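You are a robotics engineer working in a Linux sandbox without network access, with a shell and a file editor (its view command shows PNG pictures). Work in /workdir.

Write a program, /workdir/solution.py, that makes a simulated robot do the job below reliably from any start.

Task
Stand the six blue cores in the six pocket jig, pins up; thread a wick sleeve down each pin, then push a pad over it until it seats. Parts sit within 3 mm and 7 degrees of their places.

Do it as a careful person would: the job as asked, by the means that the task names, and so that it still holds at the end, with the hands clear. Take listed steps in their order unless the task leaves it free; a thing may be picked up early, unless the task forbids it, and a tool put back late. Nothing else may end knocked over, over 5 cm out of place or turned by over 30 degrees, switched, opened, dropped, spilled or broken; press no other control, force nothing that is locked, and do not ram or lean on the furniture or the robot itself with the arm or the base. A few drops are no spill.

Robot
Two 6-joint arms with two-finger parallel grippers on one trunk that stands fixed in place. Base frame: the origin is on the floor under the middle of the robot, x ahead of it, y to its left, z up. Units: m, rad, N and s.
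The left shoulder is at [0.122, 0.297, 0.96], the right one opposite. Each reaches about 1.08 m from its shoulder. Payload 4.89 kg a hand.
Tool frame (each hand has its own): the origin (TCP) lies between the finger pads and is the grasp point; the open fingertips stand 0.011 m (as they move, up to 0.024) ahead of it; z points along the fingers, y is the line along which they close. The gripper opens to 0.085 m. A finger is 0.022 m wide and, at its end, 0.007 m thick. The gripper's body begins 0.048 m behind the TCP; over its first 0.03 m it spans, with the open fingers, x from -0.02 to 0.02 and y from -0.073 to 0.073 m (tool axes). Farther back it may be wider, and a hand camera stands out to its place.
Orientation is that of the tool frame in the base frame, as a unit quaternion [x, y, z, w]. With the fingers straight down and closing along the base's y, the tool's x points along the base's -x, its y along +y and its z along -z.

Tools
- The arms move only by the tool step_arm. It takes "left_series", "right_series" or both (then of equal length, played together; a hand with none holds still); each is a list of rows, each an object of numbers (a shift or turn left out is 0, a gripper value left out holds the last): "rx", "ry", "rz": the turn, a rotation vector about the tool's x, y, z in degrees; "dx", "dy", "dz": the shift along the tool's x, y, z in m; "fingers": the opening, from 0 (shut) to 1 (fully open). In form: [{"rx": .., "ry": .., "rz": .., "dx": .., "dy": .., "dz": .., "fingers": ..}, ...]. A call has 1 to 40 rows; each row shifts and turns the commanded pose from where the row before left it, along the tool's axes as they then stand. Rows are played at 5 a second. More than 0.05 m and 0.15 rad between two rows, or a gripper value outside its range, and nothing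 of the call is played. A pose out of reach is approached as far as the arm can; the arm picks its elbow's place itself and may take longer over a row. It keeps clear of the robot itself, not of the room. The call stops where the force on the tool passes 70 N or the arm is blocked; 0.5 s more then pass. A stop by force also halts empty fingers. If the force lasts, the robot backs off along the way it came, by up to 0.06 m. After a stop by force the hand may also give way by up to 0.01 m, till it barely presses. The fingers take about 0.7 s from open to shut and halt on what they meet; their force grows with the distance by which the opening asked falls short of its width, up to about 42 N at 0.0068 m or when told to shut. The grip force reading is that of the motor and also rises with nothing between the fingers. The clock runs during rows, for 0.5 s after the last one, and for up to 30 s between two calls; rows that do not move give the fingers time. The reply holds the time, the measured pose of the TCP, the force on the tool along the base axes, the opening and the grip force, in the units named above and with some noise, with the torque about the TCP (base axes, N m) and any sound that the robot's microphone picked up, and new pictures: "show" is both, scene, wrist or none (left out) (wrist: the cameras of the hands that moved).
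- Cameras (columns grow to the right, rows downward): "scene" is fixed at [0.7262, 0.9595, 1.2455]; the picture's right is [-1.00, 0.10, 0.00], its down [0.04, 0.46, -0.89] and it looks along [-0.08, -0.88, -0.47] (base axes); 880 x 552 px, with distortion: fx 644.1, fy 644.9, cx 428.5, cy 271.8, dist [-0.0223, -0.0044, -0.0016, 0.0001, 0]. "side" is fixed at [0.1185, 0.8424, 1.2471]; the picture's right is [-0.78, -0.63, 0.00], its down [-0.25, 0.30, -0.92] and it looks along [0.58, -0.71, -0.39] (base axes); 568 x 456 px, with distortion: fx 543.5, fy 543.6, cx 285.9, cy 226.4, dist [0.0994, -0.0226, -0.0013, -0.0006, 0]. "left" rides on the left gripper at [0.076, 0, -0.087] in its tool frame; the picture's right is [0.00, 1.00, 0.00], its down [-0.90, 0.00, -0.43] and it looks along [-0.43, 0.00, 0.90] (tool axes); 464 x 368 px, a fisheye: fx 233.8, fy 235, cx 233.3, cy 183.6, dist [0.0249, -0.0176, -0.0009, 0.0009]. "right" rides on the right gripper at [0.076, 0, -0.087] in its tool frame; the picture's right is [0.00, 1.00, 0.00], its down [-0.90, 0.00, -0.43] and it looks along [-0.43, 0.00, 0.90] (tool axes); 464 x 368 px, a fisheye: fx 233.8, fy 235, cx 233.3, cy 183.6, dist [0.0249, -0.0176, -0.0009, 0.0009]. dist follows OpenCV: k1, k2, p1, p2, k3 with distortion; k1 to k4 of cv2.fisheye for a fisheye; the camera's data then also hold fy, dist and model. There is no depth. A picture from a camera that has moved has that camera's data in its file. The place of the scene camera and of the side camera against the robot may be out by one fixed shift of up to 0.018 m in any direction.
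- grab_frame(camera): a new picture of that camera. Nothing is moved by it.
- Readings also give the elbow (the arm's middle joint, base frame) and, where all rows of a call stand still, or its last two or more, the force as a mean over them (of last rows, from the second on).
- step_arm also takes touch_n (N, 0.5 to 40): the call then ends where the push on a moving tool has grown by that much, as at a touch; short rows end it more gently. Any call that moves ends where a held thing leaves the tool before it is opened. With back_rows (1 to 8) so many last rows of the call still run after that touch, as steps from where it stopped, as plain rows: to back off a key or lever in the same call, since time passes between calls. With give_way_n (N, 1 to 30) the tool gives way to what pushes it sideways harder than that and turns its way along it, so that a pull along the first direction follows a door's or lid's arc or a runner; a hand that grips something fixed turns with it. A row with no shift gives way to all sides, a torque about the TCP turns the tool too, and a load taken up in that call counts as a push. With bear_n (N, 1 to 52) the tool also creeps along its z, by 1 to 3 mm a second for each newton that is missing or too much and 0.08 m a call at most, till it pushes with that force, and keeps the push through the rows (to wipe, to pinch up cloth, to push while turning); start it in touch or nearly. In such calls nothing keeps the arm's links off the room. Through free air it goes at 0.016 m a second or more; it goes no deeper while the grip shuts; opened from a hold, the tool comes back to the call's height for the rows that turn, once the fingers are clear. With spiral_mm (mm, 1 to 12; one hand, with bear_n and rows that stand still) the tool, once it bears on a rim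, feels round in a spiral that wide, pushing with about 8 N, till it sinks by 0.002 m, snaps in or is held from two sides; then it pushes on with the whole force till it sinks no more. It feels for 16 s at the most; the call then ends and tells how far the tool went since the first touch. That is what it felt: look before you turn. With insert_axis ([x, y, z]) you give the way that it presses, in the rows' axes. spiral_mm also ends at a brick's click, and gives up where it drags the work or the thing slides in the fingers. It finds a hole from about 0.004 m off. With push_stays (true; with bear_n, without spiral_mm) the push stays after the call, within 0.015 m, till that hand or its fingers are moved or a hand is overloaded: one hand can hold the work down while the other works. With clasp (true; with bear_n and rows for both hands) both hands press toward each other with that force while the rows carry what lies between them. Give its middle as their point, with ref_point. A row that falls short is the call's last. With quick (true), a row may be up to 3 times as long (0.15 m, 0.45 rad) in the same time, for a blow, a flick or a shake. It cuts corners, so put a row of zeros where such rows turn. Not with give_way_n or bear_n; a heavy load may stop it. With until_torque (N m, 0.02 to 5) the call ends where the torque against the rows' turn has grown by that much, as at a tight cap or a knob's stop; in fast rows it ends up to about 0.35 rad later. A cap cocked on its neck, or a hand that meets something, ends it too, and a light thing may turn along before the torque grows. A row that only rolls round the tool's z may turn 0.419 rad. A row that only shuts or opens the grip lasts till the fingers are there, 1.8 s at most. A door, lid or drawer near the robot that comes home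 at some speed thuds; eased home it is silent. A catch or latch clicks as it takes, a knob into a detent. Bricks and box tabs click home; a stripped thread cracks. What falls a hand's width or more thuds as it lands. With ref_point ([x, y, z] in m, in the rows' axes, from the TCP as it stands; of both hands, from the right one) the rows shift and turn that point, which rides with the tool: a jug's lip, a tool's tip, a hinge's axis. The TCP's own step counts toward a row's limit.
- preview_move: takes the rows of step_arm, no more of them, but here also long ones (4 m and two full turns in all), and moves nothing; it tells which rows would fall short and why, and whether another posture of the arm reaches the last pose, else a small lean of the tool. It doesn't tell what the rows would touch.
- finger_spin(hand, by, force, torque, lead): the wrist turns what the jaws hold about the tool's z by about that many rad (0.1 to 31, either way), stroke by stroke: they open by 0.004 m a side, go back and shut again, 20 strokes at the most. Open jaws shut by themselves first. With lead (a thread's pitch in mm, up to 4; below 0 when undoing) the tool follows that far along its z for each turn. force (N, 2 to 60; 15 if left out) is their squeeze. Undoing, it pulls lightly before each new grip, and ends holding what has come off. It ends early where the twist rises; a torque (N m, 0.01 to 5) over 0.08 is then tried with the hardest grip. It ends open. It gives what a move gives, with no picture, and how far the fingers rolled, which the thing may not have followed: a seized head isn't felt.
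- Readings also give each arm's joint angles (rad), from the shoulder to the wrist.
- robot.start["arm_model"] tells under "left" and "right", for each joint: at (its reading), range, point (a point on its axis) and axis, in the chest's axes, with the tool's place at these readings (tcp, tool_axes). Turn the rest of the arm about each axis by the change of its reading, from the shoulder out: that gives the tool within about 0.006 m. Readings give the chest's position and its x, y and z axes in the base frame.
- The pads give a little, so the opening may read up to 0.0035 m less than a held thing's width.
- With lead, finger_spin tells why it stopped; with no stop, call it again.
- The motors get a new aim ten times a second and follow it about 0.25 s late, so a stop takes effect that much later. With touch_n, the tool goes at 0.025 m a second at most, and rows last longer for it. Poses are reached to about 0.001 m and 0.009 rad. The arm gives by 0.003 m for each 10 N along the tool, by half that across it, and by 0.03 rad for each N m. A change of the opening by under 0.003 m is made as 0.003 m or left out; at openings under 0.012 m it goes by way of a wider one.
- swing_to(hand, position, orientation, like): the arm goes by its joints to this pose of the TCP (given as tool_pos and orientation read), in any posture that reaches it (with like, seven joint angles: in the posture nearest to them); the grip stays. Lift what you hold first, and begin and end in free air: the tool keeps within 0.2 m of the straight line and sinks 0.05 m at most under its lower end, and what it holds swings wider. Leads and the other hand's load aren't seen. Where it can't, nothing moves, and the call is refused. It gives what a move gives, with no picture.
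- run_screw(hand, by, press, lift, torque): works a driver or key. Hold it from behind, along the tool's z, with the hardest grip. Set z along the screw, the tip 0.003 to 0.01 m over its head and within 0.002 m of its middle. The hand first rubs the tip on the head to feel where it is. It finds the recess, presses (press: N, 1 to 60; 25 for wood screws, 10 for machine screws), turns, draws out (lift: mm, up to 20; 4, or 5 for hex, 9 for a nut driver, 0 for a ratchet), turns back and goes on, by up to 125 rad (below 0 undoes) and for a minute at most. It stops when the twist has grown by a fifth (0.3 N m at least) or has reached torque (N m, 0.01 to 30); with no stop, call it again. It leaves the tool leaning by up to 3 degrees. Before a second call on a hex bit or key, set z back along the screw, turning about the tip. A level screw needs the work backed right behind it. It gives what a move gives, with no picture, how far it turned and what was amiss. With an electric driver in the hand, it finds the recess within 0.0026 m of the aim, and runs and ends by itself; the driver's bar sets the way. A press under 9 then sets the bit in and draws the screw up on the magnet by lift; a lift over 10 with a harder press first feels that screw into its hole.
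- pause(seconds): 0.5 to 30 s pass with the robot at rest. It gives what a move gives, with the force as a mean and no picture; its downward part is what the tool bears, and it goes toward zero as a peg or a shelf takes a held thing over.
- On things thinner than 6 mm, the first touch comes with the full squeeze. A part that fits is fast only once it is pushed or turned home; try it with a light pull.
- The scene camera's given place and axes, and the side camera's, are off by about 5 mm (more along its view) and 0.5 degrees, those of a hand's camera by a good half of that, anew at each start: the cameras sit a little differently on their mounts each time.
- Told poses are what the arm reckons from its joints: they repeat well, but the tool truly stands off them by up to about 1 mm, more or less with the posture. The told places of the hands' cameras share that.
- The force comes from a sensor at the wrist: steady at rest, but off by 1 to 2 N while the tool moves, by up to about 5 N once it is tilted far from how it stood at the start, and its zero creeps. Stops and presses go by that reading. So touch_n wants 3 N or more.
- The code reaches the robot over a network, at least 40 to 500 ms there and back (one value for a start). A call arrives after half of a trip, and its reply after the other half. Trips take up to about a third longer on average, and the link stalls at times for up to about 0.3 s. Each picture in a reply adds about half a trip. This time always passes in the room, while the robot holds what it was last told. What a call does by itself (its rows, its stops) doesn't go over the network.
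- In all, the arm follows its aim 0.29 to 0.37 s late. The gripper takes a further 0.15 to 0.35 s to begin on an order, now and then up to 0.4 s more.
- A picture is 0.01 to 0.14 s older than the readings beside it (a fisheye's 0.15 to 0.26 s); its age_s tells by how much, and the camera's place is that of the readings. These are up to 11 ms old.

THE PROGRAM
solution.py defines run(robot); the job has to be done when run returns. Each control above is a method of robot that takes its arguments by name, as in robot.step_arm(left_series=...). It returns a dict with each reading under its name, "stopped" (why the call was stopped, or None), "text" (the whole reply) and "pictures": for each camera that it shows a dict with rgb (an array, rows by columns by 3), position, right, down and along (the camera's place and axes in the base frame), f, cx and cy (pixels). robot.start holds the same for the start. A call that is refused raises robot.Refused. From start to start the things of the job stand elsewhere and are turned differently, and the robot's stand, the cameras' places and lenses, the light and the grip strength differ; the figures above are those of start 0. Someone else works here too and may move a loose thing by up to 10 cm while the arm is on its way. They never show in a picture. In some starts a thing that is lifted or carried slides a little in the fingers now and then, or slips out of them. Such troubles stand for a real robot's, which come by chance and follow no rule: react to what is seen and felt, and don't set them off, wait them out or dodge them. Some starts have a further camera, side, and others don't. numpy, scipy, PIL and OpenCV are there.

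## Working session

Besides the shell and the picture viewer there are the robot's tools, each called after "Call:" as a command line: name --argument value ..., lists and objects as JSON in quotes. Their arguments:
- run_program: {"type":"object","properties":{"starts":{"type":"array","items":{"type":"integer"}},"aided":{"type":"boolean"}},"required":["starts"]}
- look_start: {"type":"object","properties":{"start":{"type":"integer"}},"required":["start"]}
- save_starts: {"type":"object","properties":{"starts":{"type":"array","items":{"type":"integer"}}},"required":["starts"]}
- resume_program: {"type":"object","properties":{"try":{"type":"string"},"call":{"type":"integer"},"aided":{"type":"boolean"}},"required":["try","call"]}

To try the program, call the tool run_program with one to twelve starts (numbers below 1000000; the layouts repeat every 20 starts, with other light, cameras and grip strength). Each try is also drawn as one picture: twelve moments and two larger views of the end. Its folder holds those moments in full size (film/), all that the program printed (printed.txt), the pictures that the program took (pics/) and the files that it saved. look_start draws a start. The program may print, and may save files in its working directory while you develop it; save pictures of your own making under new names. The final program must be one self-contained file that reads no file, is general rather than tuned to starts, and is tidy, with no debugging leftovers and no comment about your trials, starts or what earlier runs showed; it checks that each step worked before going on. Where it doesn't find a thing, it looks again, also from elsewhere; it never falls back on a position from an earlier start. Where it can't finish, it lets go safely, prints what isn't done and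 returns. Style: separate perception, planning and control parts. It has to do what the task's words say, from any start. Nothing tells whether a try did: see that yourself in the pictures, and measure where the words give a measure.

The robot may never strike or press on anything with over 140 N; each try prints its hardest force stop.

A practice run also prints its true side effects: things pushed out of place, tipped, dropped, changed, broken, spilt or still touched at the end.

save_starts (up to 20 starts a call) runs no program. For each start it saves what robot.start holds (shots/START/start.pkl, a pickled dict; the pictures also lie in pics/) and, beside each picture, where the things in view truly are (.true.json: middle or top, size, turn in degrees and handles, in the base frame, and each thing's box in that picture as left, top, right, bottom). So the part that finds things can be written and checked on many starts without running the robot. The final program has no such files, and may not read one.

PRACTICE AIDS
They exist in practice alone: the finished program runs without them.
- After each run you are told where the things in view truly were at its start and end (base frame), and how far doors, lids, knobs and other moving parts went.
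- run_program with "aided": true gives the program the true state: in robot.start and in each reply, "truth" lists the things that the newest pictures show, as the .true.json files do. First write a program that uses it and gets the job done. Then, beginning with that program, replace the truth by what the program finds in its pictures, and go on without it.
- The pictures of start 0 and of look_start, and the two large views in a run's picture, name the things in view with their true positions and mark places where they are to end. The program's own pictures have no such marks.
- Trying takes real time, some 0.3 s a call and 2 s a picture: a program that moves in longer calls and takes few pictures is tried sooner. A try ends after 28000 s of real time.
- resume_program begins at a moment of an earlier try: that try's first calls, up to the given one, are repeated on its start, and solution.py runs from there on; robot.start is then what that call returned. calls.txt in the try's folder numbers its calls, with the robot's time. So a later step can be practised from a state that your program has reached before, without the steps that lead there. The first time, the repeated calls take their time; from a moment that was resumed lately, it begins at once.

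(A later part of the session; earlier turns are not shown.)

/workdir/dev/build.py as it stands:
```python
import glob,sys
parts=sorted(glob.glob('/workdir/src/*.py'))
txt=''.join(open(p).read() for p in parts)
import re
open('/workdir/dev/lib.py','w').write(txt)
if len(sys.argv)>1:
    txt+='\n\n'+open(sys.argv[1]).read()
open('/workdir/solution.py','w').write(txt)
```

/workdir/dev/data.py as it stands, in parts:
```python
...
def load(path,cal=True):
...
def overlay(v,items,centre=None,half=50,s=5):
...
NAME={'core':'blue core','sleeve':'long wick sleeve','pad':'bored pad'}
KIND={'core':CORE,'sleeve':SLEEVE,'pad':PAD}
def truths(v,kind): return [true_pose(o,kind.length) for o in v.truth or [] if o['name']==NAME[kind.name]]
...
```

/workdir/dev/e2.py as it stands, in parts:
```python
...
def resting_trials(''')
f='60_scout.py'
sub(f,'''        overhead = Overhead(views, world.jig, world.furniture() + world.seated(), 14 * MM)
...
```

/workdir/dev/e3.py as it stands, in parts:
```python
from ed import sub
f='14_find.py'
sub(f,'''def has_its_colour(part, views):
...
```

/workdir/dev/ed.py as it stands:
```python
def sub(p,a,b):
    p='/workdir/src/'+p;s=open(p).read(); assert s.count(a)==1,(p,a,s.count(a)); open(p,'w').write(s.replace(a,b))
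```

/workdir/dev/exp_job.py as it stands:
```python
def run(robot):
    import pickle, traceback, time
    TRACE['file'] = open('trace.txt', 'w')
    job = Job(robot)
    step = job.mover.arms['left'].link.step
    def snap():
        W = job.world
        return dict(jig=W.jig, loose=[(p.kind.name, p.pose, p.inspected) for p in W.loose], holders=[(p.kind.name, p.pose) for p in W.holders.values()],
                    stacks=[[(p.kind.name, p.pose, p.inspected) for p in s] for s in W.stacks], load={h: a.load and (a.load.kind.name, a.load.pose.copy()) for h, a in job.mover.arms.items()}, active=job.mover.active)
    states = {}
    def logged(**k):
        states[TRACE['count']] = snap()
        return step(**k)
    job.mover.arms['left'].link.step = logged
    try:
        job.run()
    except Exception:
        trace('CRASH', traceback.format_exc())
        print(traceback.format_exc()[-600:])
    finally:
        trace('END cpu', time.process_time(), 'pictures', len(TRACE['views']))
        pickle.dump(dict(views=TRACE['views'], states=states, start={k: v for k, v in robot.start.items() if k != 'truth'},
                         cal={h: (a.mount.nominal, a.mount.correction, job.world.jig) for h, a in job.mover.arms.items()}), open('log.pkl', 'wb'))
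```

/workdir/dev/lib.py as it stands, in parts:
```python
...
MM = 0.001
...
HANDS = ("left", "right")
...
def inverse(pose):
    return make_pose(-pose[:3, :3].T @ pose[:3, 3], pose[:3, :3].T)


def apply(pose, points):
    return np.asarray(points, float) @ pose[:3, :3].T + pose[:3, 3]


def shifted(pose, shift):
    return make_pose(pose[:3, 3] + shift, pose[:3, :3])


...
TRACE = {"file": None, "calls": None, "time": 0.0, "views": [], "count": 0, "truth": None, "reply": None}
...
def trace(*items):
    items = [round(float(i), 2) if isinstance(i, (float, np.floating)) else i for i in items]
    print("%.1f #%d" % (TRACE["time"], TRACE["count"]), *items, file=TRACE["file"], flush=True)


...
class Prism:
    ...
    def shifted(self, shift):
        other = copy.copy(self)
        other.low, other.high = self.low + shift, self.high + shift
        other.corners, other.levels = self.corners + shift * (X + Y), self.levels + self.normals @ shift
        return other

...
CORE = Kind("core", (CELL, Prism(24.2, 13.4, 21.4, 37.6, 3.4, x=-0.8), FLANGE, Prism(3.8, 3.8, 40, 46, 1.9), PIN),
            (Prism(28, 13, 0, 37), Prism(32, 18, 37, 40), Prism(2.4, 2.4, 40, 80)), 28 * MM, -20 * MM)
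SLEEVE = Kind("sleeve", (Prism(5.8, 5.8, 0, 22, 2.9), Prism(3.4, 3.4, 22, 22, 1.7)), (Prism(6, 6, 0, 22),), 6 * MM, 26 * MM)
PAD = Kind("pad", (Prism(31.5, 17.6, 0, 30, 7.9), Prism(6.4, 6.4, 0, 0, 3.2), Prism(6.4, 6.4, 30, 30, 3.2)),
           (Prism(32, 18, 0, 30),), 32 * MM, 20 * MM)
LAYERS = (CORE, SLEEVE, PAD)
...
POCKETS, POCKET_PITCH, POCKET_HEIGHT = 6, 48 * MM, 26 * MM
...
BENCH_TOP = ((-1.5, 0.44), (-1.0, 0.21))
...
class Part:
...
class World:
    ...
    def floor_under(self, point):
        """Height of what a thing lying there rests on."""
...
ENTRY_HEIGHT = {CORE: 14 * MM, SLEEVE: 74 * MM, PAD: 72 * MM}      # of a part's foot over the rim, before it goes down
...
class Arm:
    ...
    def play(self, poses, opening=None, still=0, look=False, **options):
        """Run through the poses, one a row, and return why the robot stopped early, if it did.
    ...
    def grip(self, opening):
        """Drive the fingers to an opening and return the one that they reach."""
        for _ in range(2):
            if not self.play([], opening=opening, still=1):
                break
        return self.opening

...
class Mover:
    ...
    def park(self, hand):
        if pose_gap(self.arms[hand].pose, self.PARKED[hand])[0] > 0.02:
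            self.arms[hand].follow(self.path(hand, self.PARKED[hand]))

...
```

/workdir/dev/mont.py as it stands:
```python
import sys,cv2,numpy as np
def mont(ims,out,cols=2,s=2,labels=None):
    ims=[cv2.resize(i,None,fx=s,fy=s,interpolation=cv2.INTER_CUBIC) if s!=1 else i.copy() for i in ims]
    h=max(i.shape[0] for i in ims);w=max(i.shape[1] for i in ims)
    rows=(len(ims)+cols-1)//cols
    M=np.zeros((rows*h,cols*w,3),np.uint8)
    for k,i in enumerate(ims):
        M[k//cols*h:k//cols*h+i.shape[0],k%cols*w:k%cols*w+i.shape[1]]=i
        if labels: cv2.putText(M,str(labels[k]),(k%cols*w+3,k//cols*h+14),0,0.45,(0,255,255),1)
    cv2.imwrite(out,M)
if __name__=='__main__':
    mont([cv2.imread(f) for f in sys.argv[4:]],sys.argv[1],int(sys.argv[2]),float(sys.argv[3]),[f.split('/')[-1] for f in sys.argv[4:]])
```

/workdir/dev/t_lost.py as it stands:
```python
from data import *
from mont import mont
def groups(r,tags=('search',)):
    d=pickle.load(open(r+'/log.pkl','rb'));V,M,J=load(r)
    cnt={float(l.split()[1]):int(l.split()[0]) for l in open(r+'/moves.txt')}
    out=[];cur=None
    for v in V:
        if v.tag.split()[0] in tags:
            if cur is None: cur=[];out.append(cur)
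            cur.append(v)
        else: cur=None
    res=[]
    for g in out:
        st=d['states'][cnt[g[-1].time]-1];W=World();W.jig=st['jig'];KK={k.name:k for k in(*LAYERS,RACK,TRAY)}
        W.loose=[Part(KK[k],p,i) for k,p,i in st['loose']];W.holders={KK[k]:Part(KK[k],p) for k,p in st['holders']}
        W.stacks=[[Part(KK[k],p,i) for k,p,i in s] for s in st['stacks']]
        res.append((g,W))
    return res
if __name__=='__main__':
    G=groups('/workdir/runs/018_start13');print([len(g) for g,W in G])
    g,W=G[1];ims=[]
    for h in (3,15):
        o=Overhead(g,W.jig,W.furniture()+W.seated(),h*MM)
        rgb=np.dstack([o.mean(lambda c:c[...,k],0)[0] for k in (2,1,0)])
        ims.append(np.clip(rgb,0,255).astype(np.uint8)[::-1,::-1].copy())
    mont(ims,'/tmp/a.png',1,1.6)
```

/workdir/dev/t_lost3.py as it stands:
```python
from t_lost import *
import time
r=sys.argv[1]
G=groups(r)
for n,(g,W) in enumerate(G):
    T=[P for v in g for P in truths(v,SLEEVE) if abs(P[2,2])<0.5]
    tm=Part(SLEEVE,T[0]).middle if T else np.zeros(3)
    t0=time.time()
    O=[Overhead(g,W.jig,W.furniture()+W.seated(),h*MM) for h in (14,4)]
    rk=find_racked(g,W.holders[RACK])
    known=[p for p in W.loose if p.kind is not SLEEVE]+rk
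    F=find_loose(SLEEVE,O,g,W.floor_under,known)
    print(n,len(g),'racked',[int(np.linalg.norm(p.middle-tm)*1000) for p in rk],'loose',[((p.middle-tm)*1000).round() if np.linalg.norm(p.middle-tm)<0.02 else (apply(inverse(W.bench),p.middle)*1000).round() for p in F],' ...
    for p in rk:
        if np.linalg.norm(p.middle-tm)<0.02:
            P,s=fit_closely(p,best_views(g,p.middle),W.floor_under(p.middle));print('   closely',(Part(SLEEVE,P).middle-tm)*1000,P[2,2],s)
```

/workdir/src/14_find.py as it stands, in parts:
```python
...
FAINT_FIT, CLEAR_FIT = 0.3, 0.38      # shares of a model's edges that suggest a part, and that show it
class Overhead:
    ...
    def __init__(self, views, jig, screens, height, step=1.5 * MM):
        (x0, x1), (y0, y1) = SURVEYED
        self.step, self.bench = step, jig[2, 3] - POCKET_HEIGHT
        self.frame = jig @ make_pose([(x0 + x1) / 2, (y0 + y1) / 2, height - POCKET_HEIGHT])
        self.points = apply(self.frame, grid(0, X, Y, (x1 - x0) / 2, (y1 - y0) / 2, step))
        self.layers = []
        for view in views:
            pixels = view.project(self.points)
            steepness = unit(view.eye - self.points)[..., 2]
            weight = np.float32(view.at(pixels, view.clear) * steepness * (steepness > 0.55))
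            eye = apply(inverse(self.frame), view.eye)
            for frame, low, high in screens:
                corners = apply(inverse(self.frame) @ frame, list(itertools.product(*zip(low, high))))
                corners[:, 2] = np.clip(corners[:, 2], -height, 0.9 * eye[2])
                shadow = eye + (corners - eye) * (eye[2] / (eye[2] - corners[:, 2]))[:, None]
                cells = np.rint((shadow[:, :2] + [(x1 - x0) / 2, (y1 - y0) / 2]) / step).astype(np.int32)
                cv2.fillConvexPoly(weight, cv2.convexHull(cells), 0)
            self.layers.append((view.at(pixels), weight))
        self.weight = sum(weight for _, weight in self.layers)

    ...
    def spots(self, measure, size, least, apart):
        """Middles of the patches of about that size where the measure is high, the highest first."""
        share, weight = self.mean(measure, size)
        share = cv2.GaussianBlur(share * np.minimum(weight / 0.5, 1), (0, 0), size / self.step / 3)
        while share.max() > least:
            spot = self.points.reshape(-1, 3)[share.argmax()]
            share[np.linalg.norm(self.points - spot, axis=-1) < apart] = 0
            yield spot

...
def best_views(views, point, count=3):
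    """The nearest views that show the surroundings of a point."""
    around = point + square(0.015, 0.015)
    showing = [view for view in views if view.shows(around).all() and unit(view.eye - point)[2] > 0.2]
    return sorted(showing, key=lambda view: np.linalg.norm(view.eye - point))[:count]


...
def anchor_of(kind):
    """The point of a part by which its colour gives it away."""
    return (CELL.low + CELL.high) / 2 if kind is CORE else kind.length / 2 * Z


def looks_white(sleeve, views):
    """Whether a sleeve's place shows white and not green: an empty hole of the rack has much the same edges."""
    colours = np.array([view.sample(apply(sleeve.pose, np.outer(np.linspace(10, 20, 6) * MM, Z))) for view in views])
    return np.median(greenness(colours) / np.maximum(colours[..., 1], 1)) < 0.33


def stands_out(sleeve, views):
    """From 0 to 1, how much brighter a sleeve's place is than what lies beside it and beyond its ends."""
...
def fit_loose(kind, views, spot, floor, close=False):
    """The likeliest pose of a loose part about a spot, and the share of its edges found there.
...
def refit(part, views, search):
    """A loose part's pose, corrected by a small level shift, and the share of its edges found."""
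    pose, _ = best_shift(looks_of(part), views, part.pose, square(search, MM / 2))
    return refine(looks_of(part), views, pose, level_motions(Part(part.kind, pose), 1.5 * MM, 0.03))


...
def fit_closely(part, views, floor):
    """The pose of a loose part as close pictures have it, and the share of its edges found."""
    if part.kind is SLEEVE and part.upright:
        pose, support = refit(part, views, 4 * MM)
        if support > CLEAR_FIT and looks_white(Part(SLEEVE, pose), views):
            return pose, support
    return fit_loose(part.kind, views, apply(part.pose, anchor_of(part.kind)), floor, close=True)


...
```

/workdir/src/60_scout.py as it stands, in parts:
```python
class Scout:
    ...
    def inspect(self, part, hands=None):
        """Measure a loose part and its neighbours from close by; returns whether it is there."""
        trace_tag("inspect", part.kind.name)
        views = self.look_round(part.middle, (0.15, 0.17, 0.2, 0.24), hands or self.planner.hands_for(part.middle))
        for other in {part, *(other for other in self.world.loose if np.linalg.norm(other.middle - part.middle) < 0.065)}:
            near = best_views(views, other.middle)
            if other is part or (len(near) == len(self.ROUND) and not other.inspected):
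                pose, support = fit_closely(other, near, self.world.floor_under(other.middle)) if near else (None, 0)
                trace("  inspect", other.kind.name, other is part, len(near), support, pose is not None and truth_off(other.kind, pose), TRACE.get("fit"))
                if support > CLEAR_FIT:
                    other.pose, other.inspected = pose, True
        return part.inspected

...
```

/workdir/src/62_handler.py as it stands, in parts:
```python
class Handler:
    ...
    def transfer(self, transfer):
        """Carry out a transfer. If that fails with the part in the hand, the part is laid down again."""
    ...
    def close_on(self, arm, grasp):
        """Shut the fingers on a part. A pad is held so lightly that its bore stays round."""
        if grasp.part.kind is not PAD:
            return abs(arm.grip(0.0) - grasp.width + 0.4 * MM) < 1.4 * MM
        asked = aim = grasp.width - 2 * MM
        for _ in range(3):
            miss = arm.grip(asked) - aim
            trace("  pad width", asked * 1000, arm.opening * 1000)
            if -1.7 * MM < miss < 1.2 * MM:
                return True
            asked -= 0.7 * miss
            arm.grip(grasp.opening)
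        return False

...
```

```bash
cd /workdir/dev; cat > e4.py <<'E'
from ed import sub
f='14_find.py'
sub(f,'''    if part.kind is SLEEVE and part.upright:
        pose, support = refit(part, views, 4 * MM)
        if support > CLEAR_FIT and looks_white(Part(SLEEVE, pose), views):
            return pose, support
    return fit_loose(part.kind, views, apply(part.pose, anchor_of(part.kind)), floor, close=True)
''','''    fits = [fit_loose(part.kind, views, apply(part.pose, anchor_of(part.kind)), floor, close=True)]
    if part.kind is SLEEVE and part.upright:
        pose, support = refit(part, views, 4 * MM)
        fits.append((pose, support * looks_white(Part(SLEEVE, pose), views)))
    TRACE["fits"] = [f[1] for f in fits]
    return max(fits, key=second)
''')
E
python3 e4.py; python3 build.py exp_job.py; python3 t_lost3.py /workdir/runs/018_start13 | grep closely; cat > t_insp.py <<'E'
from t_lost import *
import time
out=[];t0=time.time()
for r in sorted(glob.glob('/workdir/runs/018_start*')):
    for g,W in groups(r,('inspect',)):
        for k in range(0,len(g)-2,3):
            v=g[k:k+3]
            if v[0].tag!='inspect sleeve': continue
            for p in W.parts(SLEEVE):
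                near=best_views(v,p.middle)
                if p.upright and len(near)==3 and np.linalg.norm(near[0].eye-p.middle)<0.19:
                    P,s=fit_closely(p,near,W.floor_under(p.middle));out.append(TRACE['fits'])
out=np.array(out);print(len(out),time.time()-t0);print(np.percentile(out,[0,5,50,95,100],axis=0));print(np.sort(out[:,1]-out[:,0])[:10])
E
python3 t_insp.py
```

```text
   closely [ 0.63  0.37 -0.06] 6.123233995736766e-17 0.7760547276778248
   closely [-0.2  -0.23 -0.06] 6.123233995736766e-17 0.6729642592435023
   closely [-1.22  0.52 -0.06] 6.123233995736766e-17 0.6989015353756386
   closely [ 0.56  0.41 -0.06] 6.123233995736766e-17 0.7788520703966795
   closely [-0.22 -0.05 -0.06] 6.123233995736766e-17 0.6981822718668051
   closely [-0.55  0.85 -0.06] 6.123233995736766e-17 0.7469073934375297
   closely [ 0.39  0.41 -0.06] 6.123233995736766e-17 0.7759910776642559
   closely [-0.18 -0.06 -0.06] 6.123233995736766e-17 0.6936305489615489
   closely [-0.94  0.36 -0.06] 6.123233995736766e-17 0.7579395556512675
69 69.53992009162903
[[0.   0.2 ]
 [0.   0.21]
 [0.17 0.47]
 [0.4  0.56]
 [0.43 0.57]]
[-0.22 -0.2  -0.18 -0.18 -0.18 -0.17 -0.17 -0.16  0.11  0.16]
```

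```bash
cd /workdir/dev; sed -i 's/out.append(TRACE\[.fits.\])/out.append(TRACE["fits"]);T=nearest_true(near[0],SLEEVE,p.middle);(out[-1][1]-out[-1][0]<0.2) and print(r[-7:],np.round(out[-1],2),T[2,2].round(2),(Part(SLEEVE,T).middle-Part(SLEEVE,P).middle)*1000)/' t_insp.py; python3 t_insp.py
```

```text
start13 [0.28 0.44] 1.0 [ 0.45 -0.06 -0.06]
start13 [0.37 0.2 ] 0.0 [-0.1  -0.17  0.06]
start13 [0.43 0.21] 0.0 [ 0.96 -0.35  0.06]
start13 [0.39 0.23] 0.0 [ 0.74 -0.41  0.06]
start13 [0.38 0.2 ] 0.0 [0.96 0.18 0.06]
start13 [0.43 0.22] 0.0 [ 0.2  -0.23  0.06]
start13 [0.38 0.2 ] 0.0 [ 0.54 -0.23  0.06]
start13 [0.4  0.23] 0.0 [ 0.66 -0.32  0.06]
start13 [0.39 0.21] 0.0 [ 0.85 -0.06  0.06]
start14 [0.26 0.44] 1.0 [ 0.34 -0.54 -0.18]
start25 [0.29 0.47] 1.0 [ 0.33 -0.05 -0.52]
start25 [0.3  0.46] 1.0 [ 0.3  -0.38 -0.52]
_start8 [0.23 0.43] 1.0 [-0.38 -0.31  0.05]
_start8 [0.27 0.46] 1.0 [-0.21 -0.17  0.05]
_start9 [0.41 0.51] 1.0 [-0.48 -0.13  0.13]
_start9 [0.32 0.49] 1.0 [-0.52  0.3   0.13]
69 65.73445105552673
[[0.   0.2 ]
 [0.   0.21]
 [0.17 0.47]
 [0.4  0.56]
 [0.43 0.57]]
[-0.22 -0.2  -0.18 -0.18 -0.18 -0.17 -0.17 -0.16  0.11  0.16]
```

```bash
cd /workdir/dev; cat > t_ov.py <<'E'
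from t_lost import *
r='/workdir/runs/018_start13';ims=[]
for g,W in groups(r,('inspect',)):
    for k in range(0,len(g)-2,3):
        v=g[k:k+3]
        if v[0].tag!='inspect sleeve' or ims: continue
        T=[P for w in v for P in truths(w,SLEEVE) if abs(P[2,2])<0.5]
        if not T: continue
        m=Part(SLEEVE,T[0]).middle
        if np.linalg.norm(v[0].eye-m)>0.17: continue
        P,s=fit_loose(SLEEVE,v,m,W.floor_under(m),True);print(s,TRACE['fit'],stands_out(Part(SLEEVE,P),v))
        ims=[overlay(w,[],m,26,8) for w in v]+[overlay(w,[(SLEEVE.looks,P)],m,26,8) for w in v]
mont(ims,'/tmp/a.png',3,1)
E
python3 t_ov.py
```

```text
0.4156171385516706 [0.42 0.42 3.86 0.18] 1.0
```

View /tmp/a.png

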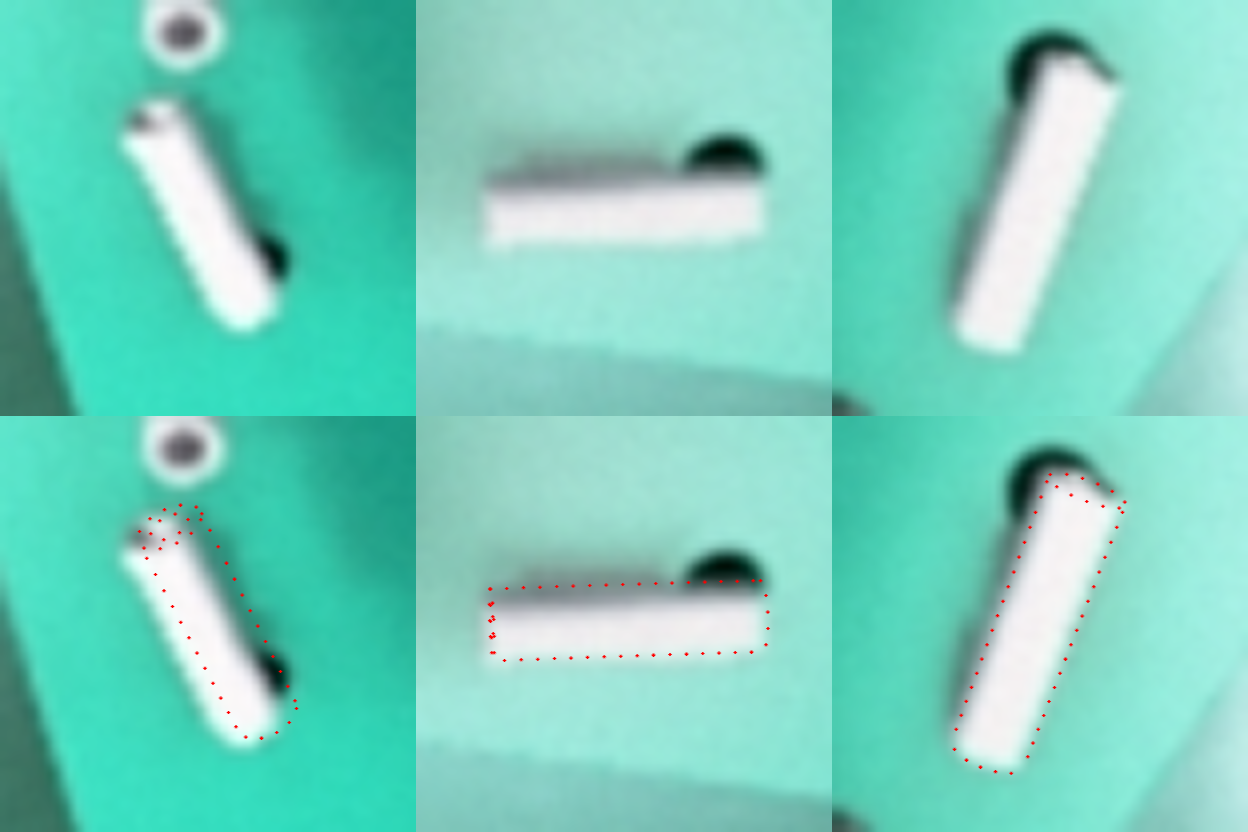

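```bash
cd /workdir/dev; cat > e5.py <<'E'
from ed import sub
f='14_find.py'
sub(f,'''        self.layers = []
''','''        self.on_bench = (apply(inverse(jig), self.points)[..., :2] < np.array(BENCH_TOP)[:, 1] - 6 * MM).all(axis=-1)
        self.layers = []
''')
sub(f,'''(0, 0), size / self.step / 3)
''','''(0, 0), size / self.step / 3) * self.on_bench
''')
f='60_scout.py'
sub(f,'if support > CLEAR_FIT:\n                    other','if support > (FAINT_FIT if other.kind is SLEEVE else CLEAR_FIT):\n                    other')
f='62_handler.py'
sub(f,'''        asked = aim = grasp.width - 2 * MM
''','''        asked = aim = grasp.width - 2 * MM
        highest = 3 * MM if any(grasp.skew) else 1.2 * MM
''')
sub(f,'if -1.7 * MM < miss < 1.2 * MM:','if -1.7 * MM < miss < highest:')
E
python3 e5.py
cat > exp_drop.py <<'E'
_run_job = None
def inject(job, robot):
    """Practice only: open the fingers on some carries, to try the recovery."""
    seed = int(abs(robot.start['left_tool_pos'][0] * 1e4) + robot.start['pictures']['left']['f'] * 1000)
    rng = np.random.default_rng(seed)
    plan = {k: set(rng.choice(6, n, replace=False).tolist()) for k, n in ((CORE, 1), (SLEEVE, 2), (PAD, 1))}
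    count = {k: 0 for k in LAYERS}
    carry = job.handler.carry
    seat = job.handler.seat
    def seat2(arm, transfer):
        kind = arm.load.kind
        n = count[kind]; count[kind] += 1
        if n in plan[kind]:
            pocket = job.world.pocket(transfer.pocket)
            entry = shifted(transfer.goal, (ENTRY_HEIGHT[kind] - (transfer.goal - pocket)[2, 3]) * Z)
            path = job.mover.path(arm.name, entry @ inverse(arm.load.pose))
            share = rng.choice([0.0, 0.1, 0.2, 0.3, 0.45])
            part = path[:int(share * len(path))]
            if part:
                job.mover.park(next(o for o in HANDS if o != arm.name))
                arm.play(part, still=1)
            was = 0.0 if kind is not PAD else 0.030
            trace('INJECT', kind.name, share, apply(inverse(job.world.bench), apply(arm.pose @ arm.load.pose, kind.length / 2 * Z)) * 1000)
            arm.grip(kind.width + 0.008)
            arm.grip(was)
        return seat(arm, transfer)
    job.handler.seat = seat2
E
sed 's/^    step = job.mover/    inject(job, robot)\n    step = job.mover/' exp_job.py > /tmp/j.py; cat exp_drop.py /tmp/j.py > exp_dropjob.py; python3 build.py exp_job.py; cd ..; (python3 dev/t_plan.py 0 1 2 3 4 5 6 7 8 9 > /tmp/p1.txt & python3 dev/t_plan.py 10 11 12 13 14 15 16 17 18 19 > /tmp/p2.txt; wait); cat /tmp/p1.txt /tmp/p2.txt | sed 's/early[^)]*)[^)]*)[^)]*)[^)]*))/E/g' | cut -c1-260
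```

```text
0 0.84 E | l0:45h! l1:45! l2:45h l3:45 l4:50! l5:45 | l0:0 l1:0 l5:0 l4:0 l3:0 l2:0 | r4:45h r3:45h r2:45h r1:45h r0:45h rS:90 l5:45  6s
1 0.79 E E | l0:45h! l1:45! l2:45h l3:50 l4:45! l5:55 | l0:0 l1:0 l5:0 l4:0 r3:0 r2:0 | r5:45h r4:45h r3:50h r2:45h r1:45h r0:45h  6s
2 0.74 E | l0:45h! l1:45! l2:55 l3:45 r4:45! l5:45! | l5:0 r4:0 r3:0 r2:0 r1:0 r0:0 | l0:45h l1:45h l2:45h l4:45h r5:45h r3:45h  6s
3 0.79 E E E | l0:45h!! l1:45! l2:45 l3:45 l4:45! lS:80h r5:45 | l0:0 l1:0 l5:0 l4:0 l3:0 l2:0 | l2:45h r5:50h r4:45h r3:45h r1:45h r0:45h  7s
4 0.79 | l0:45! l1:45! l2:45 l3:45 l4:45! lS:70h r5:45 | l0:0 l1:0 l5:0 l4:0 r3:0 r2:0 | l0:45h r5:45h r4:45h r3:45h r2:45h r1:45h  6s
5 0.79 | l0:45h!! l1:45! l2:45h l3:45 l4:45h! l5:45! | l0:0 l1:0 l5:0 l4:0 r3:0 r2:0 | l0:45h r5:45h r4:45h r3:50h r2:45h r1:45h!  6s
6 0.89 | l0:45!! l1:45 l2:45h! lS:90 l3:45 lS:90h l4:40h lS:90 l5:45 | l3:0 l5:0 l4:0 l1:10 r0:10 r2:20 | l0:45h l1:45h r5:45h r4:45h r3:45h r2:45h  6s
7 0.84 | l0:45h! l1:45! l2:45h l3:45 l4:45! l5:45 | l1:0 l2:0 l5:0 l4:0 r0:0 r3:10 | l4:45h l0:50h r5:50h r3:45h r2:45h r1:40!!  6s
8 0.69 E | l0:45! l1:45!! l2:45 l3:45 l4:45! l5:40h! | l0:0 l5:0 l4:0 r3:0 r2:0 r1:0 | l0:45h l4:45h r5:45h r3:50h r2:45h r1:45h  6s
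9 0.89 E E | l0:45h!! l1:55! l2:45h l5:55 lS:90h r3:45 lS:90 l4:45 | l2:0 l3:0 l5:0 l4:0 l0:10 l1:10 | l0:45h r4:45h r3:45h r2:45h r1:45h rS:80h l5:45  7s
10 0.79 E | l0:45! l1:45h l2:50 l3:45h! l4:55 lS:70 r5:45 | l0:0 l1:0 l5:0 l4:0 r3:0 r2:0 | l0:45h l1:50h! r5:45h r4:45h r3:45h r2:45h  6s
11 0.69 | l0:55!! l1:45!! l2:50 l3:45 l4:45 l5:45! | l0:0 l5:0 l4:0 r3:0 r2:0 r1:0 | l0:45h l1:55h r5:45h r4:45h r3:45h r2:45h  5s
12 0.74 E | l1:55!! l0:45! l2:45h l3:45 r4:40! l5:35 | l0:0 l1:0 l2:0 l5:0 l4:0 l3:0 | r5:45h r4:45h r3:45h r2:45h r1:50h r0:45h  6s
13 0.84 E | l0:45! l1:45! l2:45 l3:45 l4:45! l5:55! | l1:0 l2:0 l5:0 l4:0 l3:0 r0:0 | l0:45h r5:45h r4:45h r3:45h r2:45h r1:45h  6s
14 0.74 E E | l0:45! l1:45! l2:45 l3:45 l4:45 lS:70h r5:45 | l0:0 l1:0 l2:0 l5:0 l4:0 l3:0 | l0:45h l2:45h r5:45h r4:50h r3:45h r1:45h  7s
15 0.79 | l0:45! l1:45! l2:45 l3:45 l4:45 lS:90h l5:45 | l0:0 l1:0 l5:0 l4:0 l3:0 l2:0 | l0:45h l2:45h r5:45h r4:45h r3:45h r1:45h  6s
16 0.84 E E | l0:55h!! l1:50! l2:45h l3:50 l4:55 lS:90h l5:45 | l0:0 l5:0 l4:0 l3:0 l2:0 r1:10 | l2:45h r4:45h r3:45h r1:45h r0:45h rS:90 l5:45  10s
17 0.69 E | l0:50! l1:45!! l3:50 l2:45 l4:45! l5:40h! | l0:0 l1:0 l2:0 l5:0 l4:0 r3:0 | r5:45h r4:45h r3:45h r2:45h r1:45h r0:45h  6s
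18 0.84 E | l0:45h! l1:45! l2:45h l3:45 l4:45 l5:45 | l0:0 l5:0 l4:0 l3:0 r2:10 r1:10 | l0:45h r5:45h r4:45h r3:45h r2:45h r1:45h  6s
19 0.79 E E | l0:50!! l1:45! l2:45 l3:45 l4:45h l5:45 | l0:0 l1:0 l5:0 l4:0 r3:0 r2:0 | l0:45h r5:45h r4:45h r3:45h r2:45h r1:45h  7s
```

```bash
cd /workdir; python3 dev/build.py dev/exp_dropjob.py; cp -r src old/src_021
```

```text
(no output)
```

Call:
run_program --starts '[2,5,7,10,12,15]' --aided true

```text
start 2: the program ran to its end; ended at 2696 s after 678 calls; force stops 0; side effects: none; picture: runs/019_start2/film.png
truly, at the start (base frame, m): blue core middle [0.612, 0.421, 0.773], turned 100.0 degrees; long wick sleeve middle [0.66, 0.05, 0.776], turned -85.0 degrees; blue core middle [0.617, 0.365, 0.773], turned 96.0 degrees; long wick sleeve middle [0.664, 0.016, 0.776], turned -85.0 degrees; blue core middle [0.623, 0.309, 0.773], turned 89.0 degrees; long wick sleeve middle [0.667, -0.018, 0.776], turned -85.0 degrees; blue core middle [0.706, 0.43, 0.773], turned -86.0 degrees; long wick sleeve middle [0.67, -0.052, 0.776], turned -85.0 degrees; blue core middle [0.712, 0.374, 0.773], turned -91.0 degrees; long wick sleeve middle [0.673, -0.086, 0.776], turned -85.0 degrees; blue core middle [0.717, 0.318, 0.773], turned -82.0 degrees; long wick sleeve middle [0.676, -0.12, 0.776], turned -85.0 degrees; bored pad middle [0.672, -0.381, 0.769], turned -167.0 degrees; bored pad middle [0.623, 0.188, 0.769], turned 167.0 degrees; bored pad middle [0.591, 0.131, 0.769], turned 52.0 degrees; bored pad middle [0.679, 0.192, 0.769], turned -48.0 degrees
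truly, at the end (base frame, m): blue core middle [0.74, -0.012, 0.806], turned 90.0 degrees; blue core middle [0.74, 0.084, 0.806], turned 90.0 degrees; long wick sleeve middle [0.704, 0.089, 0.766], turned -159.0 degrees; blue core middle [0.656, 0.325, 0.78], turned 136.0 degrees; blue core middle [0.74, -0.06, 0.806], turned 90.0 degrees; blue core middle [0.74, 0.036, 0.806], turned 90.0 degrees; blue core middle [0.74, 0.132, 0.806], turned 91.0 degrees; bored pad middle [0.672, -0.381, 0.769], turned -167.0 degrees; bored pad middle [0.74, -0.012, 0.822], turned -89.0 degrees; bored pad middle [0.74, 0.036, 0.822], turned -89.0 degrees; bored pad middle [0.74, -0.06, 0.822], turned -89.0 degrees; bored pad middle [0.74, 0.132, 0.822], turned 90.0 degrees; bored pad middle [0.74, 0.084, 0.822], turned 90.0 degrees; shallow core tray middle [0.664, 0.369, 0.767], turned -85.0 degrees
Setback: the core is missing from pocket 6.
Setback: no core is within reach.
Setback: a core is not where it was seen.
Setback: no core is within reach.
Setback: a core is not where it was seen.
Setback: no core is within reach.
Setback: a core is not where it was seen.
Setback: no core is within reach.
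Setback: a core is not where it was seen.
Setback: no core is within reach.
Setback: a core is not where it was seen.
Setback: no core is within reach.
Setback: a core is not where it was seen.
Setback: the sleeve is missing from pocket 5.
Setback: the sleeve is missing from pocket 3.
Setback: a core is not where it was seen.
Setback: a core is not where it was seen.
Setback: no core is within reach.
Setback: a core is not where it was seen.
Setback: no core is within reach.
Setback: a core is not where it was seen.
Setback: no core is within reach.
Setback: a core is not where it was seen.
Setback: no core is within reach.
Setback: a core is not where it was seen.
Setback: a core is not where it was seen.
Setback: no core is within reach.
Setback: a core is not where it was seen.
Setback: no core is within reach.
Not done: pocket 6 has no core, no sleeve, no pad.

start 5: the program ran to its end; ended at 1482 s after 460 calls; force stops 0; side effects: none; picture: runs/019_start5/film.png
truly, at the start (base frame, m): blue core middle [0.744, 0.408, 0.773], turned 97.0 degrees; long wick sleeve middle [0.691, 0.122, 0.776], turned -101.0 degrees; blue core middle [0.746, 0.352, 0.773], turned 92.0 degrees; long wick sleeve middle [0.685, 0.089, 0.776], turned -101.0 degrees; blue core middle [0.748, 0.296, 0.773], turned 86.0 degrees; long wick sleeve middle [0.679, 0.056, 0.776], turned -101.0 degrees; blue core middle [0.838, 0.411, 0.773], turned -89.0 degrees; long wick sleeve middle [0.672, 0.022, 0.776], turned -101.0 degrees; blue core middle [0.841, 0.355, 0.773], turned -94.0 degrees; long wick sleeve middle [0.666, -0.011, 0.776], turned -101.0 degrees; blue core middle [0.843, 0.3, 0.773], turned -86.0 degrees; long wick sleeve middle [0.66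, -0.045, 0.776], turned -101.0 degrees; bored pad middle [0.642, -0.282, 0.769], turned -46.0 degrees; bored pad middle [0.589, -0.199, 0.769], turned -103.0 degrees; bored pad middle [0.787, -0.383, 0.769], turned -115.0 degrees; bored pad middle [0.719, -0.261, 0.769], turned -85.0 degrees
truly, at the end (base frame, m): blue core middle [0.79, -0.061, 0.806], turned 90.0 degrees; blue core middle [0.79, 0.036, 0.806], turned 90.0 degrees; long wick sleeve middle [0.791, 0.132, 0.823], turned 167.0 degrees; blue core middle [0.79, 0.132, 0.806], turned 90.0 degrees; long wick sleeve middle [0.79, 0.18, 0.823], turned -96.0 degrees; blue core middle [0.79, 0.18, 0.806], turned 90.0 degrees; blue core middle [0.79, -0.012, 0.806], turned 90.0 degrees; blue core middle [0.79, 0.084, 0.806], turned 90.0 degrees; bored pad middle [0.79, 0.084, 0.822], turned -92.0 degrees; bored pad middle [0.79, 0.18, 0.822], turned 91.0 degrees; bored pad middle [0.79, 0.036, 0.822], turned 91.0 degrees; bored pad middle [0.79, 0.132, 0.822], turned 90.0 degrees; bored pad middle [0.79, -0.061, 0.822], turned 90.0 degrees; bored pad middle [0.79, -0.012, 0.822], turned 90.0 degrees
Setback: the core is missing from pocket 1.
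Setback: a core is not where it was seen.
Setback: the sleeve is missing from pocket 2.
Setback: the sleeve is missing from pocket 3.
Setback: the pad is missing from pocket 6.
All six cores stand in the jig, each with its sleeve and pad.

start 7: the program ran to its end; ended at 1792 s after 510 calls; force stops 0; side effects: none; picture: runs/019_start7/film.png
truly, at the start (base frame, m): blue core middle [0.743, 0.377, 0.773], turned 112.0 degrees; long wick sleeve middle [0.725, 0.145, 0.776], turned -90.0 degrees; blue core middle [0.76, 0.323, 0.773], turned 108.0 degrees; long wick sleeve middle [0.725, 0.111, 0.776], turned -90.0 degrees; blue core middle [0.777, 0.27, 0.773], turned 101.0 degrees; long wick sleeve middle [0.725, 0.077, 0.776], turned -90.0 degrees; blue core middle [0.834, 0.405, 0.773], turned -74.0 degrees; long wick sleeve middle [0.725, 0.043, 0.776], turned -90.0 degrees; blue core middle [0.85, 0.351, 0.773], turned -79.0 degrees; long wick sleeve middle [0.725, 0.009, 0.776], turned -90.0 degrees; blue core middle [0.867, 0.298, 0.773], turned -71.0 degrees; long wick sleeve middle [0.725, -0.025, 0.776], turned -90.0 degrees; bored pad middle [0.794, 0.031, 0.772], turned 80.0 degrees; bored pad middle [0.776, -0.188, 0.769], turned -3.0 degrees; bored pad middle [0.805, -0.361, 0.769], turned -66.0 degrees; bored pad middle [0.667, 0.034, 0.769], turned 68.0 degrees
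truly, at the end (base frame, m): blue core middle [0.754, 0.361, 0.773], turned 103.0 degrees; blue core middle [0.76, 0.323, 0.773], turned 108.0 degrees; blue core middle [0.84, 0.084, 0.806], turned 89.0 degrees; blue core middle [0.84, -0.06, 0.806], turned 90.0 degrees; long wick sleeve middle [0.755, 0.036, 0.763], turned 176.0 degrees; blue core middle [0.84, -0.012, 0.806], turned 90.0 degrees; blue core middle [0.84, 0.036, 0.806], turned 90.0 degrees; long wick sleeve middle [0.725, -0.025, 0.776], turned -90.0 degrees; bored pad middle [0.84, 0.084, 0.822], turned -90.0 degrees; bored pad middle [0.84, -0.012, 0.822], turned -90.0 degrees; bored pad middle [0.805, -0.361, 0.769], turned -66.0 degrees; bored pad middle [0.84, -0.06, 0.822], turned -89.0 degrees; bored pad middle [0.84, 0.036, 0.822], turned -90.0 degrees; bored pad middle [0.674, -0.268, 0.769], turned -78.0 degrees
Setback: the core is missing from pocket 2.
Setback: no core is within reach.
Setback: no core is within reach.
Setback: no core is within reach.
Setback: no core is within reach.
Setback: no core is within reach.
Setback: no core is within reach.
Setback: no core is within reach.
Setback: the sleeve is missing from pocket 1.
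Setback: the sleeve is missing from pocket 1.
Setback: the pad is missing from pocket 3.
Setback: no core is within reach.
Setback: no core is within reach.
Setback: no core is within reach.
Setback: no core is within reach.
Setback: no core is within reach.
Setback: no core is within reach.
Setback: no core is within reach.
Not done: pocket 5 has no core, no sleeve, no pad; pocket 6 has no core, no sleeve, no pad.

start 10: the program ran to its end; ended at 1786 s after 540 calls; force stops 0; side effects: none; picture: runs/019_start10/film.png
truly, at the start (base frame, m): blue core middle [0.775, 0.4, 0.773], turned 103.0 degrees; blue core middle [0.783, 0.345, 0.773], turned 99.0 degrees; blue core middle [0.792, 0.29, 0.773], turned 93.0 degrees; blue core middle [0.868, 0.415, 0.773], turned -82.0 degrees; blue core middle [0.877, 0.36, 0.773], turned -87.0 degrees; blue core middle [0.886, 0.304, 0.773], turned -79.0 degrees; bored pad middle [0.674, -0.16, 0.769], turned 97.0 degrees; bored pad middle [0.731, 0.064, 0.769], turned -25.0 degrees; bored pad middle [0.678, -0.297, 0.769], turned -89.0 degrees; bored pad middle [0.617, 0.012, 0.769], turned 22.0 degrees; bored pad middle [0.864, 0.124, 0.769], turned -81.0 degrees; bored pad middle [0.629, -0.089, 0.769], turned 86.0 degrees; wick holder middle [0.675, 0.06, 0.766], turned -90.0 degrees; sample stand middle [0.795, -0.204, 0.806], turned -90.0 degrees; belt start key middle [0.89, -0.272, 0.825], slid to -0.0 (shut 0.0, open 0.005); reject bin middle [0.96, -0.1, 0.802], turned -90.0 degrees
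truly, at the end (base frame, m): blue core middle [0.79, -0.012, 0.806], turned 92.0 degrees; long wick sleeve middle [0.726, 0.095, 0.771], turned -89.0 degrees; blue core middle [0.79, 0.036, 0.806], turned 90.0 degrees; blue core middle [0.79, 0.084, 0.806], turned 91.0 degrees; blue core middle [0.79, -0.06, 0.806], turned 90.0 degrees; blue core middle [0.872, 0.345, 0.773], turned -96.0 degrees; blue core middle [0.886, 0.304, 0.773], turned -79.0 degrees; long wick sleeve middle [0.675, -0.025, 0.776], turned -90.0 degrees; bored pad middle [0.674, -0.16, 0.769], turned 97.0 degrees; bored pad middle [0.79, -0.012, 0.822], turned 89.0 degrees; bored pad middle [0.678, -0.297, 0.769], turned -89.0 degrees; bored pad middle [0.79, 0.084, 0.822], turned -90.0 degrees; bored pad middle [0.79, -0.06, 0.822], turned -89.0 degrees; bored pad middle [0.79, 0.036, 0.822], turned -90.0 degrees
truly, parts that move: belt start key slides from 0 (shut) to 5 (open) mm: -0 at the start, -0 to -0 on the way, -0 at the end; middle third parts cabinet drawer slides from 0 (shut) to 125 (open) mm: 0 at the start, 0 to 0 on the way, 0 at the end; middle right parts cabinet drawer slides from 0 (shut) to 125 (open) mm: 0 at the start, 0 to 0 on the way, 0 at the end; bottom third parts cabinet drawer slides from 0 (shut) to 125 (open) mm: 0 at the start, 0 to 0 on the way, 0 at the end; middle left parts cabinet drawer slides from 0 (shut) to 125 (open) mm: 0 at the start, 0 to 0 on the way, 0 at the end; bottom left parts cabinet drawer slides from 0 (shut) to 125 (open) mm: 0 at the start, 0 to 0 on the way, 0 at the end; belt stop key slides from 0 (shut) to 5 (open) mm: -0 at the start, -0 to -0 on the way, -0 at the end; counter zero key slides from 0 (shut) to 5 (open) mm: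 -0 at the start, -0 to -0 on the way, -0 at the end
Setback: the core is missing from pocket 3.
Setback: no core is within reach.
Setback: no core is within reach.
Setback: no core is within reach.
Setback: no core is within reach.
Setback: no core is within reach.
Setback: no core is within reach.
Setback: no core is within reach.
Setback: the sleeve is missing from pocket 1.
Setback: the pad is missing from pocket 1.
Setback: no core is within reach.
Setback: no core is within reach.
Setback: no core is within reach.
Setback: no core is within reach.
Setback: no core is within reach.
Setback: no core is within reach.
Setback: the pad in pocket 4 does not sit right.
Not done: the pad in pocket 4 is not seated; pocket 5 has no core, no sleeve, no pad; pocket 6 has no core, no sleeve, no pad.

start 12: the program ran to its end; ended at 3298 s after 837 calls; force stops 0; side effects: none; picture: runs/019_start12/film.png
truly, at the start (base frame, m): blue core middle [0.627, 0.436, 0.773], turned 100.0 degrees; long wick sleeve middle [0.61, 0.235, 0.776], turned -83.0 degrees; blue core middle [0.633, 0.38, 0.773], turned 96.0 degrees; long wick sleeve middle [0.614, 0.201, 0.776], turned -83.0 degrees; blue core middle [0.638, 0.324, 0.773], turned 89.0 degrees; long wick sleeve middle [0.619, 0.167, 0.776], turned -83.0 degrees; blue core middle [0.721, 0.445, 0.773], turned -86.0 degrees; long wick sleeve middle [0.623, 0.134, 0.776], turned -83.0 degrees; blue core middle [0.727, 0.389, 0.773], turned -91.0 degrees; long wick sleeve middle [0.627, 0.1, 0.776], turned -83.0 degrees; blue core middle [0.732, 0.334, 0.773], turned -82.0 degrees; long wick sleeve middle [0.632, 0.066, 0.776], turned -83.0 degrees; bored pad middle [0.659, -0.182, 0.769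], turned 3.0 degrees; bored pad middle [0.577, 0.008, 0.769], turned -123.0 degrees; bored pad middle [0.623, -0.063, 0.769], turned 70.0 degrees; bored pad middle [0.812, 0.118, 0.769], turned -121.0 degrees
truly, at the end (base frame, m): blue core middle [0.74, 0.038, 0.806], turned 89.0 degrees; long wick sleeve middle [0.74, -0.009, 0.823], turned -65.0 degrees; blue core middle [0.761, 0.289, 0.775], turned -86.0 degrees; long wick sleeve middle [0.74, 0.038, 0.823], turned -88.0 degrees; blue core middle [0.74, 0.134, 0.806], turned 90.0 degrees; blue core middle [0.74, -0.01, 0.806], turned 90.0 degrees; long wick sleeve middle [0.653, 0.139, 0.771], turned -76.0 degrees; blue core middle [0.74, 0.086, 0.806], turned 88.0 degrees; blue core middle [0.74, 0.182, 0.806], turned 89.0 degrees; bored pad middle [0.74, 0.038, 0.822], turned -89.0 degrees; bored pad middle [0.74, 0.182, 0.822], turned -90.0 degrees; bored pad middle [0.74, 0.086, 0.822], turned -90.0 degrees; bored pad middle [0.74, 0.134, 0.822], turned -90.0 degrees; bored pad middle [0.683, -0.32, 0.769], turned -97.0 degrees; bored pad middle [0.74, -0.01, 0.822], turned -90.0 degrees; shallow core tray middle [0.68, 0.385, 0.767], turned -84.0 degrees
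Setback: a pad is not where it was seen.
Setback: a core seems to have moved.
Setback: a core seems to have moved.
Setback: the core is missing from pocket 4.
Setback: a core did not go into pocket 4.
Setback: a core is not where it was seen.
Setback: no core is within reach.
Setback: no core is within reach.
Setback: no core is within reach.
Setback: a core is not where it was seen.
Setback: a core is not where it was seen.
Setback: a core is not where it was seen.
Setback: a core is not where it was seen.
Setback: a core is not where it was seen.
Setback: a core is not where it was seen.
Setback: a core is not where it was seen.
Setback: a core is not where it was seen.
Setback: a core is not where it was seen.
Setback: the sleeve is missing from pocket 5.
Setback: the sleeve is missing from pocket 4.
Setback: the pad is missing from pocket 2.
Setback: a core is not where it was seen.
Setback: a core is not where it was seen.
Setback: a core is not where it was seen.
Setback: a core is not where it was seen.
Setback: a core is not where it was seen.
Setback: a core is not where it was seen.
Setback: a core is not where it was seen.
Setback: a core is not where it was seen.
Setback: a core is not where it was seen.
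Setback: a core is not where it was seen.
Setback: a core is not where it was seen.
Setback: a core is not where it was seen.
Setback: a core is not where it was seen.
Setback: a core is not where it was seen.
Not done: pocket 6 has no core, no sleeve, no pad.

start 15: the program ran to its end; ended at 1717 s after 539 calls; force stops 0; side effects: none; picture: runs/019_start15/film.png
truly, at the start (base frame, m): blue core middle [0.656, 0.481, 0.773], turned 102.0 degrees; long wick sleeve middle [0.685, 0.249, 0.776], turned -78.0 degrees; blue core middle [0.663, 0.426, 0.773], turned 98.0 degrees; long wick sleeve middle [0.691, 0.216, 0.776], turned -78.0 degrees; blue core middle [0.671, 0.37, 0.773], turned 91.0 degrees; long wick sleeve middle [0.698, 0.183, 0.776], turned -78.0 degrees; blue core middle [0.75, 0.493, 0.773], turned -84.0 degrees; long wick sleeve middle [0.705, 0.149, 0.776], turned -78.0 degrees; blue core middle [0.757, 0.438, 0.773], turned -89.0 degrees; long wick sleeve middle [0.712, 0.116, 0.776], turned -78.0 degrees; blue core middle [0.764, 0.382, 0.773], turned -80.0 degrees; long wick sleeve middle [0.718, 0.083, 0.776], turned -78.0 degrees; bored pad middle [0.678, -0.033, 0.769], turned 74.0 degrees; bored pad middle [0.664, -0.15, 0.769], turned 118.0 degrees; bored pad middle [0.635, -0.243, 0.769], turned 121.0 degrees; bored pad middle [0.615, 0.254, 0.769], turned -163.0 degrees
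truly, at the end (base frame, m): blue core middle [0.79, 0.087, 0.806], turned 90.0 degrees; blue core middle [0.79, 0.136, 0.806], turned 91.0 degrees; blue core middle [0.79, 0.184, 0.806], turned 90.0 degrees; long wick sleeve middle [0.724, 0.204, 0.771], turned -67.0 degrees; blue core middle [0.79, 0.04, 0.806], turned 90.0 degrees; blue core middle [0.79, 0.232, 0.806], turned 90.0 degrees; long wick sleeve middle [0.734, 0.143, 0.771], turned -67.0 degrees; blue core middle [0.79, 0.279, 0.806], turned 90.0 degrees; bored pad middle [0.79, 0.279, 0.822], turned -90.0 degrees; bored pad middle [0.79, 0.232, 0.822], turned -89.0 degrees; bored pad middle [0.635, -0.243, 0.769], turned 121.0 degrees; bored pad middle [0.79, 0.04, 0.822], turned -88.0 degrees; bored pad middle [0.705, -0.213, 0.769], turned 165.0 degrees; bored pad middle [0.79, 0.087, 0.822], turned 88.0 degrees; shallow core tray middle [0.71, 0.432, 0.767], turned -82.0 degrees
Setback: the core is missing from pocket 3.
Setback: the sleeve is missing from pocket 6.
Setback: the sleeve is missing from pocket 5.
Setback: no sleeve is within reach.
Setback: no sleeve is within reach.
Setback: no sleeve is within reach.
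Setback: no sleeve is within reach.
Setback: no sleeve is within reach.
Setback: no sleeve is within reach.
Setback: no sleeve is within reach.
Setback: no sleeve is within reach.
Setback: no sleeve is within reach.
Setback: no sleeve is within reach.
Setback: no sleeve is within reach.
Setback: no sleeve is within reach.
Setback: no sleeve is within reach.
Not done: pocket 3 has no sleeve, no pad; pocket 4 has no sleeve, no pad.
```

```bash
cd /workdir; for s in 2 5 7 10 12 15; do echo "== $s"; grep "INJECT\|CRASH" runs/019_start$s/trace.txt; done; cd dev; cat > t_end.py <<'E'
from t_lost import *
for r in sys.argv[1:]:
    V,M,J=load(r);jig=J['right'];B=shifted(jig,-POCKET_HEIGHT*Z);seen={}
    for v in V:
        for o in v.truth or []:
            if o['name'] in NAME.values():
                k=[k for k in KIND if NAME[k]==o['name']][0];c=apply(inverse(B),o['centre'])*1000
                odd=(k=='core' and abs(o['tilt']-86)>3 and o['tilt']>3) or (k=='sleeve' and o['tilt']>5) or (k=='pad' and abs(o['tilt']-90)>3 and o['tilt']>3)
                if odd and c[2]<30 and v.tag.split()[0] in('search','inspect'): seen.setdefault((k,*np.round(c/4).astype(int)),(v.time,k,c.round(),o['yaw'],o['tilt'],o.get('size')))
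    print(r)
    for s in seen.values(): print('  ',*s)
E
python3 t_end.py /workdir/runs/019_start*
```

```text
== 2
425.3 #103 INJECT core 0.3 [232.36  78.01  73.39]
1093.9 #260 INJECT sleeve 0.45 [ 31.04  16.23 101.56]
1290.4 #314 INJECT sleeve 0.1 [-144.77   68.01   55.53]
== 5
134.2 #37 INJECT core 0.0 [292.24  42.44  52.4 ]
526.1 #159 INJECT sleeve 0.2 [ 8.56 75.69 66.8 ]
707.3 #219 INJECT sleeve 0.1 [-70.71 124.28  56.14]
959.3 #301 INJECT pad 0.2 [-221.53  158.74   71.07]
== 7
141.7 #38 INJECT core 0.1 [315.83  96.24 104.2 ]
723.5 #204 INJECT sleeve 0.0 [-17.24 115.16  55.1 ]
809.0 #231 INJECT sleeve 0.1 [-22.89  96.23  48.87]
1077.4 #311 INJECT pad 0.1 [-136.57   70.21   93.89]
== 10
209.2 #62 INJECT core 0.1 [275.56 -83.11  55.47]
662.0 #190 INJECT sleeve 0.2 [35.46 64.54 75.33]
900.8 #266 INJECT pad 0.0 [169.49 106.34  47.55]
== 12
393.6 #96 INJECT core 0.45 [159.46   1.2   76.73]
1580.0 #386 INJECT sleeve 0.3 [33.26 85.98 69.01]
1700.2 #421 INJECT sleeve 0.1 [-43.83 109.05  55.68]
2090.1 #534 INJECT pad 0.1 [-286.21   79.71   65.93]
== 15
176.5 #51 INJECT core 0.45 [149.23  -2.1   74.42]
508.8 #160 INJECT sleeve 0.45 [43.83 66.9  69.16]
616.0 #196 INJECT sleeve 0.45 [-16.67  57.24  68.89]
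/workdir/runs/019_start10
/workdir/runs/019_start12
   1725.7 sleeve [-43. 107.  16.] -61.0 11 [0.006, 0.006, 0.022]
/workdir/runs/019_start15
/workdir/runs/019_start2
   1119.3 sleeve [29. 36.  6.] -159.0 109 [0.006, 0.006, 0.022]
/workdir/runs/019_start5
/workdir/runs/019_start7
   74.5 pad [-28.  45.  12.] 80.0 78 [0.032, 0.018, 0.03]
   746.0 sleeve [ -7. 114.  15.] -172.0 90 [0.006, 0.006, 0.022]
   833.7 sleeve [-23.  84.   3.] 176.0 90 [0.006, 0.006, 0.022]
```

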